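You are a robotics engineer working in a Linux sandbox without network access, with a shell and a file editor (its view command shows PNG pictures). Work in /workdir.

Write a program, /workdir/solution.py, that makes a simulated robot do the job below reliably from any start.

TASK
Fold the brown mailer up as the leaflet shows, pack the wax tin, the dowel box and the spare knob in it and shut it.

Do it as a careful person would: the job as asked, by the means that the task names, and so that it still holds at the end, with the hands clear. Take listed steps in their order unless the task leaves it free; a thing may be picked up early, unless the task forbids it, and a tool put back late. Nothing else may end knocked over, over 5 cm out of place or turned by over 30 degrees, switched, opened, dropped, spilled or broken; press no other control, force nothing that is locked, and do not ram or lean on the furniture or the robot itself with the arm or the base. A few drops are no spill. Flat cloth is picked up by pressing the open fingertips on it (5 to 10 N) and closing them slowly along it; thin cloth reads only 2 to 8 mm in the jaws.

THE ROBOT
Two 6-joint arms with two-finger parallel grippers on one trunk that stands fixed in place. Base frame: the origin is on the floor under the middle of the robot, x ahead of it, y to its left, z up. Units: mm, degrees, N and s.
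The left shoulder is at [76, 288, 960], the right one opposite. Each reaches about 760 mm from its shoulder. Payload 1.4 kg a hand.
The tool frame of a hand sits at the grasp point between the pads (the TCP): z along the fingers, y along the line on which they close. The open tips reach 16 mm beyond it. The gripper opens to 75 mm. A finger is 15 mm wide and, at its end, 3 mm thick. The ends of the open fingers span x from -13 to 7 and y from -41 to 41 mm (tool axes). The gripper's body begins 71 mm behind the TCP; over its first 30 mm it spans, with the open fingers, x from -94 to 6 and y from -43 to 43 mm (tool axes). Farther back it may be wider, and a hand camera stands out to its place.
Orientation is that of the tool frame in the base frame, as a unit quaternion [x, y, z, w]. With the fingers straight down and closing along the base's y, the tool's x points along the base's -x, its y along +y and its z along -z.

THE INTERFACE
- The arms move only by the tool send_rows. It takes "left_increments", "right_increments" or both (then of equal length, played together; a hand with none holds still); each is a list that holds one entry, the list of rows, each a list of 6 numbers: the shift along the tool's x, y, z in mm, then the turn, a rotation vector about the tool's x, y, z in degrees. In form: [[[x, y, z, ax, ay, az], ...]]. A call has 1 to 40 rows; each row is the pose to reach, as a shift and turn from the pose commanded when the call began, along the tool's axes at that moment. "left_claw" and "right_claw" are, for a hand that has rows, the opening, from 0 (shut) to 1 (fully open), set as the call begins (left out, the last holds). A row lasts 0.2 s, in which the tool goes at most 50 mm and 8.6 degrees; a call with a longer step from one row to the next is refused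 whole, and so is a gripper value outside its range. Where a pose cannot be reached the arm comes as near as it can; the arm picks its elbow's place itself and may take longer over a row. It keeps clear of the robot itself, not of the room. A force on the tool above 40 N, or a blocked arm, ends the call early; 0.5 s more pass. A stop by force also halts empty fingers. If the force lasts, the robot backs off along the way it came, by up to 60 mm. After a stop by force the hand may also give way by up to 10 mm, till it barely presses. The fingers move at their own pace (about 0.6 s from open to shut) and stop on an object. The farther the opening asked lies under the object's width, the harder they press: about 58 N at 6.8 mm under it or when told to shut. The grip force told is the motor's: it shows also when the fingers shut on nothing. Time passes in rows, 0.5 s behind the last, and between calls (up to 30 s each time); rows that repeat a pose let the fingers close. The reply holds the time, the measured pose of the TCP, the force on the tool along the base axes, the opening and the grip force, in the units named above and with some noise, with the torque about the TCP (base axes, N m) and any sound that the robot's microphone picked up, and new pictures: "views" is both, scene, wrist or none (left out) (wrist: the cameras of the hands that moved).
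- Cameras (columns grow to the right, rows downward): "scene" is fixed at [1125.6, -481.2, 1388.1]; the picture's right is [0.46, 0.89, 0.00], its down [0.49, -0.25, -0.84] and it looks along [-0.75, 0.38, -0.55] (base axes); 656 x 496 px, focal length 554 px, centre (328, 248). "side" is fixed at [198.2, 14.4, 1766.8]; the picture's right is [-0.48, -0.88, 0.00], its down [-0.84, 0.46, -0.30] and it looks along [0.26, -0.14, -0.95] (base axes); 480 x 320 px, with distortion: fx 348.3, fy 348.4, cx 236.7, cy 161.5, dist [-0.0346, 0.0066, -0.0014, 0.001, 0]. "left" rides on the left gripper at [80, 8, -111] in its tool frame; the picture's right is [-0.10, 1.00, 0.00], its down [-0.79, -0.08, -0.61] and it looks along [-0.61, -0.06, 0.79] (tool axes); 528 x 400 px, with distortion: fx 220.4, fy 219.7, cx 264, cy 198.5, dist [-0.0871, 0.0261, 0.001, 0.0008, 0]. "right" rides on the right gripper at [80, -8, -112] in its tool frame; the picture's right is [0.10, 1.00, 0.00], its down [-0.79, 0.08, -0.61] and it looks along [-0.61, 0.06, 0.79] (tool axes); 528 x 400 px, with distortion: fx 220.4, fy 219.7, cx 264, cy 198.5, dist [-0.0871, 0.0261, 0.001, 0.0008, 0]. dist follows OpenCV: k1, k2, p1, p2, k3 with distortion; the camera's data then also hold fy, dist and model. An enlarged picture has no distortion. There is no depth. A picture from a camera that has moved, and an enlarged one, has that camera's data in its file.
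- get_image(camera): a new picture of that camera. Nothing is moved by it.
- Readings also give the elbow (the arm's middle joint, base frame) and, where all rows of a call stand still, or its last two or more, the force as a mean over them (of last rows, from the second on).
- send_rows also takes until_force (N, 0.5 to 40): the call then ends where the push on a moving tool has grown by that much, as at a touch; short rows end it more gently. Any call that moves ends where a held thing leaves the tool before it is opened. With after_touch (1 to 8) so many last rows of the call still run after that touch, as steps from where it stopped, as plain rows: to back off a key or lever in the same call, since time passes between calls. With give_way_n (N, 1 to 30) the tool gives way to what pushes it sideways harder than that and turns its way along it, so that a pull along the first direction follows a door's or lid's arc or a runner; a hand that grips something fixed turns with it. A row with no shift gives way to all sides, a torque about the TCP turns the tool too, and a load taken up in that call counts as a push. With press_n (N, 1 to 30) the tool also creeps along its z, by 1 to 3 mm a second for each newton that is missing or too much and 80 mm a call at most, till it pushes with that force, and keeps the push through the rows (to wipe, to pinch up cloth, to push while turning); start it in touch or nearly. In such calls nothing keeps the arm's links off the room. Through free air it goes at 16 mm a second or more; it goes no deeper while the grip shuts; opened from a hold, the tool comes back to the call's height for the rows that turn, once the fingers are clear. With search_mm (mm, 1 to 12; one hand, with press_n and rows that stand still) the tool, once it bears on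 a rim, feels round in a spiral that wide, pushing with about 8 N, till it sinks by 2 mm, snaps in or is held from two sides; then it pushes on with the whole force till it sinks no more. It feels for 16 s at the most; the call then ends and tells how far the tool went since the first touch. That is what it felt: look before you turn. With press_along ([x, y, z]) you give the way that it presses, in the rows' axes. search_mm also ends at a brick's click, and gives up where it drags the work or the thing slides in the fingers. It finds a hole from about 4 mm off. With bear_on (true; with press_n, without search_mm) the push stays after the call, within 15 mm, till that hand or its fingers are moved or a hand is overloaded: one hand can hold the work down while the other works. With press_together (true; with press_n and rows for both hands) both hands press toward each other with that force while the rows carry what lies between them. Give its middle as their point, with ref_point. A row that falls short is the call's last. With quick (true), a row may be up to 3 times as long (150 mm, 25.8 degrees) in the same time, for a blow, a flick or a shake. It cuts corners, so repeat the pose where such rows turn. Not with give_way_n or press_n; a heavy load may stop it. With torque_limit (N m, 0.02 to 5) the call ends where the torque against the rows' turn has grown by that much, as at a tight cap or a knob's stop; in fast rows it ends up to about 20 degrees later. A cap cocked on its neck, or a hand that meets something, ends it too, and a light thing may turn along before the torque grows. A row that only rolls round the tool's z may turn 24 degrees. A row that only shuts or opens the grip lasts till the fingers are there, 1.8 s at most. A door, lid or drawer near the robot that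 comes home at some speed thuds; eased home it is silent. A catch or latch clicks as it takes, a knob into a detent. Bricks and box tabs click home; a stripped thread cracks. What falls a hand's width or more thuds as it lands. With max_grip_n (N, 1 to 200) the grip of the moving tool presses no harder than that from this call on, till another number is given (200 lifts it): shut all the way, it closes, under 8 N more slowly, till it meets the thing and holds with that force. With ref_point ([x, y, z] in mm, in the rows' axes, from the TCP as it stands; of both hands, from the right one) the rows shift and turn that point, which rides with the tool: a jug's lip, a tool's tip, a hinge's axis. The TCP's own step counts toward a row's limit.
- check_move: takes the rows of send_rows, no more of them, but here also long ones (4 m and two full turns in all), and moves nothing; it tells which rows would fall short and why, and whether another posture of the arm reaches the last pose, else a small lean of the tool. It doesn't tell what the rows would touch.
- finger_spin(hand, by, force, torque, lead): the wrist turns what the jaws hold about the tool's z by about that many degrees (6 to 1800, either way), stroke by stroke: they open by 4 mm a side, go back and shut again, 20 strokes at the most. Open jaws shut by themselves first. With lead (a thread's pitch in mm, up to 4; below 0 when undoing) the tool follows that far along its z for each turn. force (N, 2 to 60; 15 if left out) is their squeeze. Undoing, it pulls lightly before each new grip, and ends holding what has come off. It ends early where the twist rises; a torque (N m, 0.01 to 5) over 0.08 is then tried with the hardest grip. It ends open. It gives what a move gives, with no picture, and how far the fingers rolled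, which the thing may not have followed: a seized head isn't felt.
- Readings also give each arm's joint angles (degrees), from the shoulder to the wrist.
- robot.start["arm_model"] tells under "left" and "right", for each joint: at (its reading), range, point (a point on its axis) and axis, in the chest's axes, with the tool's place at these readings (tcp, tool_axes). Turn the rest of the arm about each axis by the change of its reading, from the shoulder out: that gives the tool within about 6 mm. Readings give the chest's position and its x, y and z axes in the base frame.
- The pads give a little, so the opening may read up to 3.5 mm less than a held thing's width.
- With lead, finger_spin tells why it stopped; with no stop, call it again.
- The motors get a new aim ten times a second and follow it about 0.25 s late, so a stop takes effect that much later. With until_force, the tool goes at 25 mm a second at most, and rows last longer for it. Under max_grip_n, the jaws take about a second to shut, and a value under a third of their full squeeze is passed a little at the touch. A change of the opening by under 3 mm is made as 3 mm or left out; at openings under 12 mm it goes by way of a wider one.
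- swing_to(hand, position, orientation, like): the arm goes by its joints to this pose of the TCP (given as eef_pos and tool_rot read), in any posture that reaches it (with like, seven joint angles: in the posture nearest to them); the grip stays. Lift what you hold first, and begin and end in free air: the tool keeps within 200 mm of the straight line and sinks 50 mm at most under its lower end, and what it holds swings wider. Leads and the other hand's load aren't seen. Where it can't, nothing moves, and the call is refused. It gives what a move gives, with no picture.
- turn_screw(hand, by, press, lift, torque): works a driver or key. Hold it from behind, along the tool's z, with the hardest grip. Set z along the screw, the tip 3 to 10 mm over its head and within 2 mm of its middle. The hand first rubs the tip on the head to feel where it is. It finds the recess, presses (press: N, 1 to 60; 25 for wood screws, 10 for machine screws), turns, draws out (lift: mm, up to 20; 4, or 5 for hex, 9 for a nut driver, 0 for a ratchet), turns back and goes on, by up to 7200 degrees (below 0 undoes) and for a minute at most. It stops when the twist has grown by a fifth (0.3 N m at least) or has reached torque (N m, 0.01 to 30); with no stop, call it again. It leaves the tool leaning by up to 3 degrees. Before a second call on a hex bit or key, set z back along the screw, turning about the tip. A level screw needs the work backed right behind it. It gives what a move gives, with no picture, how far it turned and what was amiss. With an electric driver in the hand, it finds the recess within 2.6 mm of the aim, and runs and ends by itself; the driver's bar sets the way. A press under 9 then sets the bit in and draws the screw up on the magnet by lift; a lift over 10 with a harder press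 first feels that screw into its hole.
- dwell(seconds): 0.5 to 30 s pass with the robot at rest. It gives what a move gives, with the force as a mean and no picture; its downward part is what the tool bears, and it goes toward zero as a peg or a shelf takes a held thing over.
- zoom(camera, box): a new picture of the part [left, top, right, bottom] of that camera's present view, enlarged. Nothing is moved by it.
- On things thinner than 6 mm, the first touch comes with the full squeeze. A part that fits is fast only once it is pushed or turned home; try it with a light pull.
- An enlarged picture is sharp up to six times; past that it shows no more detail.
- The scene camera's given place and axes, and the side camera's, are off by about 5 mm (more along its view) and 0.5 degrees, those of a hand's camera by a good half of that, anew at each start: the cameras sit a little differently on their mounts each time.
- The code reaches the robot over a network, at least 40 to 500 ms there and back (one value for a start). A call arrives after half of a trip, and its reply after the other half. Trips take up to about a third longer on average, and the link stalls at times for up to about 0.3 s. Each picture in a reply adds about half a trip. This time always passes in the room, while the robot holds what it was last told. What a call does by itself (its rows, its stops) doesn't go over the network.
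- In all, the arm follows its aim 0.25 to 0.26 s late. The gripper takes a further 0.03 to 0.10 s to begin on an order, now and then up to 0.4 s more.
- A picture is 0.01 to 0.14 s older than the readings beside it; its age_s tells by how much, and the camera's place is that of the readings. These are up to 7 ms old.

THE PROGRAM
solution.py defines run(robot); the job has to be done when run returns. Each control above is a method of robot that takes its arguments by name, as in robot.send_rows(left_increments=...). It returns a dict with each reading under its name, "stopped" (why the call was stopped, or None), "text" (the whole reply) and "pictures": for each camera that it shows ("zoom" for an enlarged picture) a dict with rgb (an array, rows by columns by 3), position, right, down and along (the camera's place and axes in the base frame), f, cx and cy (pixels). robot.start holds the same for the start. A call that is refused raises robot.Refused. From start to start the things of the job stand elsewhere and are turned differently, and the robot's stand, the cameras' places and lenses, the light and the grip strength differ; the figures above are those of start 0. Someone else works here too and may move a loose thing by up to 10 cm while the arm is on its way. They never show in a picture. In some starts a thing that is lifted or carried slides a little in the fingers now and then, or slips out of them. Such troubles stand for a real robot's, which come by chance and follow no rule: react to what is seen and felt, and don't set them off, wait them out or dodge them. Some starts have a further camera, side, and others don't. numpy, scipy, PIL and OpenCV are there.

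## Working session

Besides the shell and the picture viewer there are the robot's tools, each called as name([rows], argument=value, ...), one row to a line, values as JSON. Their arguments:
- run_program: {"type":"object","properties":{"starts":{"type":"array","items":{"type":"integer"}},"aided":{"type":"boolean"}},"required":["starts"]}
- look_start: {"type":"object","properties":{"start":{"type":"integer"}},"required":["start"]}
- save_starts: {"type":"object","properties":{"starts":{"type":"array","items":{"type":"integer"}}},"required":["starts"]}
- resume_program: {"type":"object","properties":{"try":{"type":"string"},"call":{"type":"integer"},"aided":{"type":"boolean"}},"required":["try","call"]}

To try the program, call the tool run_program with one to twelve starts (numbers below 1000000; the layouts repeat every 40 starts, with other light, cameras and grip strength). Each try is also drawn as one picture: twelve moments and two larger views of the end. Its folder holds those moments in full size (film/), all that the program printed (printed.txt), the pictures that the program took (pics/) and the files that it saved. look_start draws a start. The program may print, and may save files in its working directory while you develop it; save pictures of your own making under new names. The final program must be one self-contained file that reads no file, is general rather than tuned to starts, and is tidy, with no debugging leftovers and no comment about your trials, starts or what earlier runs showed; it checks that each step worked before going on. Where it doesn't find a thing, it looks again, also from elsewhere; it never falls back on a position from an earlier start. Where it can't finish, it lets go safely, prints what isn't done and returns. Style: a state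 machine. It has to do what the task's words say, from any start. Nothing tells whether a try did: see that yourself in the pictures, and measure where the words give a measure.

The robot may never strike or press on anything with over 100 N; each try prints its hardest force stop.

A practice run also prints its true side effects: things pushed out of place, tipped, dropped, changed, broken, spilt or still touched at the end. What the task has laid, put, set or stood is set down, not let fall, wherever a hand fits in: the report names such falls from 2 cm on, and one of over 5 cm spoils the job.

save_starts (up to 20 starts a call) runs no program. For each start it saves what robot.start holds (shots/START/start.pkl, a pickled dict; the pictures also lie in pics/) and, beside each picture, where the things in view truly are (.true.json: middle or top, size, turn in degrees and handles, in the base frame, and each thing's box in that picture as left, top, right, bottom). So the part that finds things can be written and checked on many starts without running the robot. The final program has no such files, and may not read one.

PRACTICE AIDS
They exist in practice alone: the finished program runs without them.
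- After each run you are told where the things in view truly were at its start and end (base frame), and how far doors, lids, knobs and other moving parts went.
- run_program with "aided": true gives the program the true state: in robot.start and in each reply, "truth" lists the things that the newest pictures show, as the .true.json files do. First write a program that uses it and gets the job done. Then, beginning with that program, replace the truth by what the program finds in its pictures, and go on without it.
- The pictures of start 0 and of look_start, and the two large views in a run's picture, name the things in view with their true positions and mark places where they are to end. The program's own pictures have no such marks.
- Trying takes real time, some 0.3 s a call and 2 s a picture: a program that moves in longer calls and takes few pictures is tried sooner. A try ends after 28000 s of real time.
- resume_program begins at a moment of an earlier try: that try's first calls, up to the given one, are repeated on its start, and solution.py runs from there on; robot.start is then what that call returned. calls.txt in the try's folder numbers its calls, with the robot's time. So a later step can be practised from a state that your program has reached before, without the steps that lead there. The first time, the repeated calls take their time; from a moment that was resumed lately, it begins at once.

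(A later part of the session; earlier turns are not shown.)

run_program(starts=[107,115,116,117,118,119])

```text
start 107: the program ran to its end; ended at 1216 s after 566 calls; force stops 0; side effects: none; picture: runs/103_start107/film.png
truly, at the start (base frame, mm): brown mailer middle [268.0, -76.0, 741.0], turned -114.0 degrees; wax tin middle [256.0, 288.0, 750.0], turned 151.0 degrees; brown mailer inside top [272.0, -77.0, 742.0], turned -114.0 degrees; dowel box middle [382.0, -449.0, 750.0], turned 106.0 degrees; spare knob middle [493.0, -315.0, 751.0], turned -56.0 degrees; brown mailer left outer wall middle [318.0, 37.0, 741.0], turned to -0.0 degrees (shut 90.0, open 0.0); brown mailer front wall middle [193.0, -43.0, 741.0], turned to 0.0 degrees (shut 90.0, open 0.0); brown mailer left front ear middle [241.0, 65.0, 741.0], turned to -0.0 degrees (shut 90.0, open 0.0); brown mailer left wall top middle [330.0, 64.0, 741.0], turned to 0.0 degrees (shut 90.0, open 0.0); brown mailer right back ear middle [296.0, -217.0, 741.0], turned to 0.0 degrees (shut 90.0, open 0.0); brown mailer right inner wall middle [196.0, -242.0, 741.0], turned to 0.0 degrees (shut 90.0, open 0.0); brown mailer back wall middle [345.0, -109.0, 741.0], turned to -0.0 degrees (shut 90.0, open 0.0); brown mailer left back ear middle [390.0, -1.0, 741.0], turned to 0.0 degrees (shut 90.0, open 0.0); brown mailer left inner wall middle [341.0, 90.0, 741.0], turned to 0.0 degrees (shut 90.0, open 0.0); brown mailer right wall top middle [207.0, -215.0, 741.0], turned to 0.0 degrees (shut 90.0, open 0.0); brown mailer right lid wing middle [378.0, -241.0, 741.0], turned to 0.0 degrees (shut 90.0, open 0.0)
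truly, at the end (base frame, mm): brown mailer middle [365.0, -4.0, 741.0], turned -98.0 degrees; wax tin middle [383.0, 29.0, 752.0], turned 173.0 degrees; brown mailer inside top [369.0, -4.0, 742.0], turned -98.0 degrees; dowel box middle [355.0, -47.0, 752.0], turned 172.0 degrees; spare knob middle [342.0, -1.0, 753.0], turned -95.0 degrees; brown mailer right wall top middle [352.0, -97.0, 795.0], turned to 87.9 degrees (shut 90.0, open 0.0); brown mailer left wall top middle [378.0, 89.0, 795.0], turned to 88.3 degrees (shut 90.0, open 0.0); brown mailer right front ear middle [321.0, -92.0, 767.0], turned to 89.5 degrees (shut 90.0, open 0.0); brown mailer right lid wing middle [352.0, -87.0, 773.0], turned to 100.3 degrees (shut 90.0, open 0.0); brown mailer right outer wall middle [352.0, -99.0, 768.0], turned to 89.5 degrees (shut 90.0, open 0.0); brown mailer right inner wall middle [353.0, -94.0, 769.0], turned to 92.1 degrees (shut 90.0, open 0.0); brown mailer right back ear middle [383.0, -101.0, 766.0], turned to 89.5 degrees (shut 90.0, open 0.0); brown mailer left front ear middle [346.0, 93.0, 767.0], turned to 89.5 degrees (shut 90.0, open 0.0); brown mailer lid middle [365.0, -4.0, 793.0], turned to 90.8 degrees (shut 90.0, open 0.0); brown mailer left lid wing middle [375.0, 79.0, 773.0], turned to 101.5 degrees (shut 90.0, open 0.0); brown mailer left outer wall middle [378.0, 91.0, 768.0], turned to 89.5 degrees (shut 90.0, open 0.0)
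truly, parts that move: brown mailer left outer wall turns from 90 (shut) to 0 (open) degrees: -0 at the start, -0 to 90.5 on the way, 89.5 at the end; brown mailer front wall turns from 90 (shut) to 0 (open) degrees: 0 at the start, -23.2 to 149.4 on the way, 89 at the end; brown mailer left front ear turns from 90 (shut) to 0 (open) degrees: -0 at the start, -20.2 to 155.7 on the way, 89.5 at the end; brown mailer left wall top turns from 90 (shut) to 0 (open) degrees: 0 at the start, -0.3 to 103.5 on the way, 88.3 at the end; brown mailer right back ear turns from 90 (shut) to 0 (open) degrees: 0 at the start, -3 to 152.2 on the way, 89.5 at the end; brown mailer right inner wall turns from 90 (shut) to 0 (open) degrees: 0 at the start, 0 to 108 on the way, 92.1 at the end; brown mailer back wall turns from 90 (shut) to 0 (open) degrees: -0 at the start, -0.1 to 143.2 on the way, 91.4 at the end; brown mailer left back ear turns from 90 (shut) to 0 (open) degrees: 0 at the start, 0 to 152.6 on the way, 89.5 at the end
The mailer is folded, packed and shut.

start 115: the program ran to its end; ended at 1055 s after 562 calls; force stops 1, the hardest at 40 N; side effects: none; picture: runs/103_start115/film.png
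truly, at the start (base frame, mm): brown mailer middle [454.0, -87.0, 741.0], turned -55.0 degrees; wax tin middle [466.0, 198.0, 750.0], turned -98.0 degrees; brown mailer inside top [458.0, -84.0, 742.0], turned -55.0 degrees; dowel box middle [640.0, -363.0, 750.0], turned 53.0 degrees; spare knob middle [418.0, -357.0, 751.0], turned 85.0 degrees; brown mailer left front ear middle [320.0, -36.0, 741.0], turned to -0.0 degrees (shut 90.0, open 0.0); brown mailer left inner wall middle [352.0, 62.0, 741.0], turned to 0.0 degrees (shut 90.0, open 0.0); brown mailer left wall top middle [368.0, 39.0, 741.0], turned to 0.0 degrees (shut 90.0, open 0.0); brown mailer left outer wall middle [385.0, 15.0, 741.0], turned to -0.0 degrees (shut 90.0, open 0.0); brown mailer front wall middle [386.0, -134.0, 741.0], turned to 0.0 degrees (shut 90.0, open 0.0); brown mailer right front ear middle [454.0, -230.0, 741.0], turned to -0.0 degrees (shut 90.0, open 0.0); brown mailer left back ear middle [455.0, 57.0, 741.0], turned to 0.0 degrees (shut 90.0, open 0.0); brown mailer right outer wall middle [524.0, -188.0, 741.0], turned to -0.0 degrees (shut 90.0, open 0.0); brown mailer right wall top middle [541.0, -212.0, 741.0], turned to 0.0 degrees (shut 90.0, open 0.0); brown mailer right inner wall middle [557.0, -236.0, 741.0], turned to 0.0 degrees (shut 90.0, open 0.0); brown mailer back wall middle [523.0, -40.0, 741.0], turned to -0.0 degrees (shut 90.0, open 0.0)
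truly, at the end (base frame, mm): brown mailer middle [368.0, 1.0, 741.0], turned -99.0 degrees; wax tin middle [380.0, 35.0, 752.0], turned -77.0 degrees; brown mailer inside top [372.0, 1.0, 742.0], turned -99.0 degrees; dowel box middle [359.0, -41.0, 752.0], turned -9.0 degrees; spare knob middle [344.0, 8.0, 753.0], turned 45.0 degrees; brown mailer right wall top middle [354.0, -91.0, 795.0], turned to 88.0 degrees (shut 90.0, open 0.0); brown mailer left wall top middle [382.0, 94.0, 795.0], turned to 88.1 degrees (shut 90.0, open 0.0); brown mailer right lid wing middle [354.0, -81.0, 773.0], turned to 101.6 degrees (shut 90.0, open 0.0); brown mailer right front ear middle [322.0, -86.0, 767.0], turned to 89.5 degrees (shut 90.0, open 0.0); brown mailer right outer wall middle [353.0, -93.0, 768.0], turned to 89.5 degrees (shut 90.0, open 0.0); brown mailer right inner wall middle [354.0, -89.0, 769.0], turned to 92.1 degrees (shut 90.0, open 0.0); brown mailer right back ear middle [384.0, -96.0, 766.0], turned to 89.5 degrees (shut 90.0, open 0.0); brown mailer left front ear middle [350.0, 99.0, 767.0], turned to 89.5 degrees (shut 90.0, open 0.0); brown mailer lid middle [368.0, 1.0, 793.0], turned to 90.7 degrees (shut 90.0, open 0.0); brown mailer left lid wing middle [379.0, 84.0, 773.0], turned to 101.3 degrees (shut 90.0, open 0.0); brown mailer left outer wall middle [382.0, 96.0, 768.0], turned to 89.5 degrees (shut 90.0, open 0.0)
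truly, parts that move: brown mailer left front ear turns from 90 (shut) to 0 (open) degrees: -0 at the start, -17.3 to 157.8 on the way, 89.5 at the end; brown mailer left inner wall turns from 90 (shut) to 0 (open) degrees: 0 at the start, 0 to 108.1 on the way, 92 at the end; brown mailer left wall top turns from 90 (shut) to 0 (open) degrees: 0 at the start, -0.1 to 103.6 on the way, 88.1 at the end; brown mailer left outer wall turns from 90 (shut) to 0 (open) degrees: -0 at the start, -0.1 to 90.5 on the way, 89.5 at the end; brown mailer front wall turns from 90 (shut) to 0 (open) degrees: 0 at the start, -23.4 to 148.5 on the way, 89 at the end; brown mailer right front ear turns from 90 (shut) to 0 (open) degrees: -0 at the start, -17.3 to 154.3 on the way, 89.5 at the end; brown mailer left back ear turns from 90 (shut) to 0 (open) degrees: 0 at the start, 0 to 151.9 on the way, 89.5 at the end; brown mailer right outer wall turns from 90 (shut) to 0 (open) degrees: -0 at the start, -2.3 to 90.5 on the way, 89.5 at the end
The mailer is folded, packed and shut.

start 116: the program ran to its end; ended at 1269 s after 622 calls; force stops 0; side effects: none; picture: runs/103_start116/film.png
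truly, at the start (base frame, mm): brown mailer middle [274.0, -25.0, 741.0], turned -109.0 degrees; wax tin middle [357.0, 249.0, 750.0], turned -128.0 degrees; brown mailer inside top [278.0, -26.0, 742.0], turned -109.0 degrees; dowel box middle [391.0, -312.0, 750.0], turned -53.0 degrees; spare knob middle [511.0, -321.0, 751.0], turned -44.0 degrees; brown mailer right back ear middle [313.0, -163.0, 741.0], turned to 0.0 degrees (shut 90.0, open 0.0); brown mailer left outer wall middle [314.0, 91.0, 741.0], turned to 0.0 degrees (shut 90.0, open 0.0); brown mailer right lid wing middle [397.0, -181.0, 741.0], turned to 0.0 degrees (shut 90.0, open 0.0); brown mailer left front ear middle [235.0, 113.0, 741.0], turned to -0.0 degrees (shut 90.0, open 0.0); brown mailer front wall middle [196.0, 2.0, 741.0], turned to 0.0 degrees (shut 90.0, open 0.0); brown mailer left wall top middle [323.0, 119.0, 741.0], turned to 0.0 degrees (shut 90.0, open 0.0); brown mailer left back ear middle [389.0, 60.0, 741.0], turned to 0.0 degrees (shut 90.0, open 0.0); brown mailer back wall middle [353.0, -52.0, 741.0], turned to -0.0 degrees (shut 90.0, open 0.0); brown mailer right wall top middle [225.0, -169.0, 741.0], turned to 0.0 degrees (shut 90.0, open 0.0); brown mailer right inner wall middle [215.0, -196.0, 741.0], turned to 0.0 degrees (shut 90.0, open 0.0); brown mailer left inner wall middle [333.0, 146.0, 741.0], turned to 0.0 degrees (shut 90.0, open 0.0)
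truly, at the end (base frame, mm): brown mailer middle [374.0, -5.0, 741.0], turned -94.0 degrees; wax tin middle [386.0, 30.0, 752.0], turned -102.0 degrees; brown mailer inside top [378.0, -5.0, 742.0], turned -94.0 degrees; dowel box middle [365.0, -49.0, 752.0], turned -5.0 degrees; spare knob middle [350.0, -2.0, 753.0], turned -79.0 degrees; brown mailer right wall top middle [368.0, -98.0, 795.0], turned to 87.1 degrees (shut 90.0, open 0.0); brown mailer left wall top middle [379.0, 89.0, 795.0], turned to 87.5 degrees (shut 90.0, open 0.0); brown mailer right front ear middle [336.0, -96.0, 767.0], turned to 89.5 degrees (shut 90.0, open 0.0); brown mailer right lid wing middle [367.0, -88.0, 773.0], turned to 102.0 degrees (shut 90.0, open 0.0); brown mailer right outer wall middle [368.0, -100.0, 768.0], turned to 89.5 degrees (shut 90.0, open 0.0); brown mailer right inner wall middle [368.0, -95.0, 769.0], turned to 92.1 degrees (shut 90.0, open 0.0); brown mailer right back ear middle [399.0, -100.0, 766.0], turned to 89.5 degrees (shut 90.0, open 0.0); brown mailer left front ear middle [348.0, 91.0, 767.0], turned to 89.5 degrees (shut 90.0, open 0.0); brown mailer lid middle [374.0, -5.0, 793.0], turned to 90.8 degrees (shut 90.0, open 0.0); brown mailer left lid wing middle [377.0, 79.0, 773.0], turned to 99.8 degrees (shut 90.0, open 0.0); brown mailer left outer wall middle [380.0, 91.0, 768.0], turned to 89.5 degrees (shut 90.0, open 0.0)
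truly, parts that move: brown mailer right back ear turns from 90 (shut) to 0 (open) degrees: 0 at the start, -2.4 to 151.2 on the way, 89.5 at the end; brown mailer left outer wall turns from 90 (shut) to 0 (open) degrees: 0 at the start, 0 to 90.5 on the way, 89.5 at the end; brown mailer right lid wing turns from 90 (shut) to 0 (open) degrees: 0 at the start, -0.2 to 171.6 on the way, 102 at the end; brown mailer left front ear turns from 90 (shut) to 0 (open) degrees: -0 at the start, -10.4 to 155.7 on the way, 89.5 at the end; brown mailer front wall turns from 90 (shut) to 0 (open) degrees: 0 at the start, -21.7 to 145.8 on the way, 89 at the end; brown mailer left wall top turns from 90 (shut) to 0 (open) degrees: 0 at the start, -0.1 to 103.1 on the way, 87.5 at the end; brown mailer left back ear turns from 90 (shut) to 0 (open) degrees: 0 at the start, 0 to 154.1 on the way, 89.5 at the end; brown mailer back wall turns from 90 (shut) to 0 (open) degrees: -0 at the start, -0 to 142.7 on the way, 91.4 at the end
The mailer is folded, packed and shut.

start 117: the program ran to its end; ended at 1142 s after 652 calls; force stops 1, the hardest at 40 N; side effects: none; picture: runs/103_start117/film.png
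truly, at the start (base frame, mm): brown mailer middle [416.0, 32.0, 741.0], turned -98.0 degrees; wax tin middle [539.0, 258.0, 750.0], turned -58.0 degrees; brown mailer inside top [420.0, 31.0, 742.0], turned -98.0 degrees; dowel box middle [430.0, -266.0, 750.0], turned 89.0 degrees; spare knob middle [569.0, -351.0, 751.0], turned 36.0 degrees; brown mailer front wall middle [334.0, 43.0, 741.0], turned to 0.0 degrees (shut 90.0, open 0.0); brown mailer left front ear middle [352.0, 160.0, 741.0], turned to -0.0 degrees (shut 90.0, open 0.0); brown mailer left outer wall middle [433.0, 154.0, 741.0], turned to 0.0 degrees (shut 90.0, open 0.0); brown mailer left wall top middle [437.0, 183.0, 741.0], turned to 0.0 degrees (shut 90.0, open 0.0); brown mailer left inner wall middle [441.0, 211.0, 741.0], turned to 0.0 degrees (shut 90.0, open 0.0); brown mailer right front ear middle [320.0, -74.0, 741.0], turned to -0.0 degrees (shut 90.0, open 0.0); brown mailer back wall middle [499.0, 21.0, 741.0], turned to -0.0 degrees (shut 90.0, open 0.0); brown mailer left back ear middle [513.0, 138.0, 741.0], turned to 0.0 degrees (shut 90.0, open 0.0); brown mailer right outer wall middle [400.0, -90.0, 741.0], turned to 0.0 degrees (shut 90.0, open 0.0); brown mailer right wall top middle [396.0, -119.0, 741.0], turned to 0.0 degrees (shut 90.0, open 0.0); brown mailer right back ear middle [481.0, -96.0, 741.0], turned to 0.0 degrees (shut 90.0, open 0.0)
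truly, at the end (base frame, mm): brown mailer middle [369.0, -6.0, 741.0], turned -100.0 degrees; wax tin middle [381.0, 27.0, 752.0], turned -37.0 degrees; brown mailer inside top [373.0, -6.0, 742.0], turned -100.0 degrees; dowel box middle [362.0, -47.0, 752.0], turned 170.0 degrees; spare knob middle [347.0, 0.0, 753.0], turned -49.0 degrees; brown mailer right wall top middle [353.0, -98.0, 795.0], turned to 88.3 degrees (shut 90.0, open 0.0); brown mailer left wall top middle [385.0, 87.0, 795.0], turned to 87.7 degrees (shut 90.0, open 0.0); brown mailer right lid wing middle [353.0, -88.0, 773.0], turned to 101.7 degrees (shut 90.0, open 0.0); brown mailer right front ear middle [321.0, -93.0, 767.0], turned to 89.5 degrees (shut 90.0, open 0.0); brown mailer right outer wall middle [352.0, -100.0, 768.0], turned to 89.5 degrees (shut 90.0, open 0.0); brown mailer right inner wall middle [353.0, -96.0, 769.0], turned to 91.9 degrees (shut 90.0, open 0.0); brown mailer right back ear middle [383.0, -103.0, 766.0], turned to 89.5 degrees (shut 90.0, open 0.0); brown mailer left front ear middle [353.0, 92.0, 767.0], turned to 89.5 degrees (shut 90.0, open 0.0); brown mailer lid middle [369.0, -6.0, 793.0], turned to 90.8 degrees (shut 90.0, open 0.0); brown mailer left lid wing middle [381.0, 77.0, 773.0], turned to 102.2 degrees (shut 90.0, open 0.0); brown mailer left outer wall middle [385.0, 89.0, 768.0], turned to 89.5 degrees (shut 90.0, open 0.0)
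truly, parts that move: brown mailer front wall turns from 90 (shut) to 0 (open) degrees: 0 at the start, -24.7 to 150 on the way, 89.1 at the end; brown mailer left front ear turns from 90 (shut) to 0 (open) degrees: -0 at the start, -21.7 to 158.2 on the way, 89.5 at the end; brown mailer left outer wall turns from 90 (shut) to 0 (open) degrees: 0 at the start, -0.7 to 90.5 on the way, 89.5 at the end; brown mailer left wall top turns from 90 (shut) to 0 (open) degrees: 0 at the start, -0.1 to 103 on the way, 87.7 at the end; brown mailer left inner wall turns from 90 (shut) to 0 (open) degrees: 0 at the start, 0 to 108.3 on the way, 92.4 at the end; brown mailer right front ear turns from 90 (shut) to 0 (open) degrees: -0 at the start, -21.7 to 156.5 on the way, 89.5 at the end; brown mailer back wall turns from 90 (shut) to 0 (open) degrees: -0 at the start, -0.1 to 143.3 on the way, 91.4 at the end; brown mailer left back ear turns from 90 (shut) to 0 (open) degrees: 0 at the start, 0 to 155.9 on the way, 89.5 at the end
In "pack": a move was stopped (stopped in row 6 (right hand): the held thing left the tool; the commanded pose is now the measured one).
The mailer is folded, packed and shut.

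start 118: the program ran to its end; ended at 958 s after 528 calls; force stops 0; side effects: none; picture: runs/103_start118/film.png
truly, at the start (base frame, mm): brown mailer middle [459.0, 44.0, 741.0], turned 135.0 degrees; wax tin middle [546.0, 359.0, 750.0], turned -135.0 degrees; brown mailer inside top [456.0, 41.0, 742.0], turned 135.0 degrees; dowel box middle [379.0, -258.0, 750.0], turned -3.0 degrees; spare knob middle [506.0, -199.0, 751.0], turned 66.0 degrees; brown mailer tuck flap middle [288.0, -130.0, 741.0], turned to -0.0 degrees (shut 90.0, open 0.0); brown mailer right back ear middle [318.0, 68.0, 741.0], turned to 0.0 degrees (shut 90.0, open 0.0); brown mailer right wall top middle [351.0, 150.0, 741.0], turned to 0.0 degrees (shut 90.0, open 0.0); brown mailer right inner wall middle [330.0, 171.0, 741.0], turned to 0.0 degrees (shut 90.0, open 0.0); brown mailer right outer wall middle [371.0, 130.0, 741.0], turned to 0.0 degrees (shut 90.0, open 0.0); brown mailer lid middle [343.0, -74.0, 741.0], turned to -0.0 degrees (shut 90.0, open 0.0); brown mailer left lid wing middle [419.0, -151.0, 741.0], turned to 0.0 degrees (shut 90.0, open 0.0); brown mailer right lid wing middle [265.0, 0.0, 741.0], turned to 0.0 degrees (shut 90.0, open 0.0); brown mailer right front ear middle [432.0, 184.0, 741.0], turned to -0.0 degrees (shut 90.0, open 0.0); brown mailer back wall middle [401.0, -16.0, 741.0], turned to -0.0 degrees (shut 90.0, open 0.0); brown mailer left back ear middle [486.0, -97.0, 741.0], turned to 0.0 degrees (shut 90.0, open 0.0)
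truly, at the end (base frame, mm): brown mailer middle [383.0, 2.0, 741.0], turned -93.0 degrees; wax tin middle [397.0, 37.0, 752.0], turned -109.0 degrees; brown mailer inside top [387.0, 2.0, 742.0], turned -93.0 degrees; dowel box middle [369.0, -38.0, 752.0], turned -4.0 degrees; spare knob middle [354.0, 9.0, 753.0], turned 30.0 degrees; brown mailer right wall top middle [378.0, -92.0, 795.0], turned to 87.0 degrees (shut 90.0, open 0.0); brown mailer left wall top middle [387.0, 96.0, 795.0], turned to 87.8 degrees (shut 90.0, open 0.0); brown mailer right front ear middle [346.0, -90.0, 767.0], turned to 89.5 degrees (shut 90.0, open 0.0); brown mailer right lid wing middle [377.0, -82.0, 773.0], turned to 100.0 degrees (shut 90.0, open 0.0); brown mailer right outer wall middle [378.0, -94.0, 768.0], turned to 89.5 degrees (shut 90.0, open 0.0); brown mailer right inner wall middle [378.0, -89.0, 769.0], turned to 92.5 degrees (shut 90.0, open 0.0); brown mailer right back ear middle [409.0, -93.0, 766.0], turned to 89.5 degrees (shut 90.0, open 0.0); brown mailer left front ear middle [355.0, 97.0, 767.0], turned to 89.5 degrees (shut 90.0, open 0.0); brown mailer lid middle [383.0, 2.0, 793.0], turned to 90.8 degrees (shut 90.0, open 0.0); brown mailer left lid wing middle [385.0, 85.0, 773.0], turned to 102.0 degrees (shut 90.0, open 0.0); brown mailer left outer wall middle [387.0, 98.0, 768.0], turned to 89.5 degrees (shut 90.0, open 0.0)
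truly, parts that move: brown mailer tuck flap turns from 90 (shut) to 0 (open) degrees: -0 at the start, -5.5 to 114.6 on the way, 88.8 at the end; brown mailer right back ear turns from 90 (shut) to 0 (open) degrees: 0 at the start, -3 to 151.6 on the way, 89.5 at the end; brown mailer right wall top turns from 90 (shut) to 0 (open) degrees: 0 at the start, -0.4 to 101.9 on the way, 87 at the end; brown mailer right inner wall turns from 90 (shut) to 0 (open) degrees: 0 at the start, 0 to 106.5 on the way, 92.5 at the end; brown mailer right outer wall turns from 90 (shut) to 0 (open) degrees: 0 at the start, -2.4 to 90.5 on the way, 89.5 at the end; brown mailer lid turns from 90 (shut) to 0 (open) degrees: -0 at the start, -34.4 to 90.8 on the way, 90.8 at the end; brown mailer left lid wing turns from 90 (shut) to 0 (open) degrees: 0 at the start, 0 to 171.5 on the way, 102 at the end; brown mailer right lid wing turns from 90 (shut) to 0 (open) degrees: 0 at the start, 0 to 168.3 on the way, 100 at the end
The mailer is folded, packed and shut.

start 119: the program ran to its end; ended at 995 s after 561 calls; force stops 0; side effects: none; picture: runs/103_start119/film.png
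truly, at the start (base frame, mm): brown mailer middle [430.0, 9.0, 741.0], turned -14.0 degrees; wax tin middle [293.0, 393.0, 750.0], turned -161.0 degrees; brown mailer inside top [431.0, 13.0, 742.0], turned -14.0 degrees; dowel box middle [357.0, -203.0, 750.0], turned 90.0 degrees; spare knob middle [607.0, -163.0, 751.0], turned -167.0 degrees; brown mailer left lid wing middle [368.0, 198.0, 741.0], turned to 0.0 degrees (shut 90.0, open 0.0); brown mailer left back ear middle [336.0, 118.0, 741.0], turned to 0.0 degrees (shut 90.0, open 0.0); brown mailer front wall middle [409.0, -71.0, 741.0], turned to 0.0 degrees (shut 90.0, open 0.0); brown mailer lid middle [471.0, 169.0, 741.0], turned to -0.0 degrees (shut 90.0, open 0.0); brown mailer back wall middle [451.0, 90.0, 741.0], turned to -0.0 degrees (shut 90.0, open 0.0); brown mailer left outer wall middle [311.0, 40.0, 741.0], turned to -0.0 degrees (shut 90.0, open 0.0); brown mailer left wall top middle [283.0, 48.0, 741.0], turned to 0.0 degrees (shut 90.0, open 0.0); brown mailer left front ear middle [296.0, -40.0, 741.0], turned to -0.0 degrees (shut 90.0, open 0.0); brown mailer left inner wall middle [255.0, 55.0, 741.0], turned to 0.0 degrees (shut 90.0, open 0.0); brown mailer tuck flap middle [491.0, 245.0, 741.0], turned to -0.0 degrees (shut 90.0, open 0.0); brown mailer right front ear middle [524.0, -99.0, 741.0], turned to -0.0 degrees (shut 90.0, open 0.0)
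truly, at the end (base frame, mm): brown mailer middle [366.0, 1.0, 741.0], turned -97.0 degrees; wax tin middle [384.0, 36.0, 752.0], turned -139.0 degrees; brown mailer inside top [370.0, 1.0, 742.0], turned -97.0 degrees; dowel box middle [358.0, -42.0, 752.0], turned 174.0 degrees; spare knob middle [344.0, 6.0, 753.0], turned 156.0 degrees; brown mailer right wall top middle [355.0, -92.0, 795.0], turned to 87.4 degrees (shut 90.0, open 0.0); brown mailer left wall top middle [377.0, 94.0, 795.0], turned to 88.0 degrees (shut 90.0, open 0.0); brown mailer right lid wing middle [355.0, -82.0, 773.0], turned to 99.8 degrees (shut 90.0, open 0.0); brown mailer right front ear middle [323.0, -88.0, 767.0], turned to 89.5 degrees (shut 90.0, open 0.0); brown mailer right outer wall middle [355.0, -94.0, 768.0], turned to 89.5 degrees (shut 90.0, open 0.0); brown mailer right inner wall middle [355.0, -89.0, 769.0], turned to 91.9 degrees (shut 90.0, open 0.0); brown mailer right back ear middle [385.0, -96.0, 766.0], turned to 89.5 degrees (shut 90.0, open 0.0); brown mailer left front ear middle [345.0, 98.0, 767.0], turned to 89.5 degrees (shut 90.0, open 0.0); brown mailer lid middle [366.0, 1.0, 793.0], turned to 90.7 degrees (shut 90.0, open 0.0); brown mailer left lid wing middle [374.0, 85.0, 773.0], turned to 99.6 degrees (shut 90.0, open 0.0); brown mailer left outer wall middle [377.0, 96.0, 768.0], turned to 89.5 degrees (shut 90.0, open 0.0)
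truly, parts that move: brown mailer left lid wing turns from 90 (shut) to 0 (open) degrees: 0 at the start, -0.1 to 167.5 on the way, 99.6 at the end; brown mailer left back ear turns from 90 (shut) to 0 (open) degrees: 0 at the start, 0 to 150.9 on the way, 89.5 at the end; brown mailer front wall turns from 90 (shut) to 0 (open) degrees: 0 at the start, -22.9 to 146.8 on the way, 89 at the end; brown mailer lid turns from 90 (shut) to 0 (open) degrees: -0 at the start, -34.2 to 90.7 on the way, 90.7 at the end; brown mailer back wall turns from 90 (shut) to 0 (open) degrees: -0 at the start, -0 to 142.8 on the way, 91.4 at the end; brown mailer left outer wall turns from 90 (shut) to 0 (open) degrees: -0 at the start, -0 to 90.5 on the way, 89.5 at the end; brown mailer left wall top turns from 90 (shut) to 0 (open) degrees: 0 at the start, -0.1 to 103.4 on the way, 88 at the end; brown mailer left front ear turns from 90 (shut) to 0 (open) degrees: -0 at the start, -12.5 to 156.3 on the way, 89.5 at the end
The mailer is folded, packed and shut.
```

```bash
cd /workdir && cat src/*.py | diff - solution.py && echo SAME && wc solution.py && diff solution.py dev/bak/solution_103.py && echo SAME103
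```

```text
SAME
  2302  13859 112019 solution.py
SAME103
```

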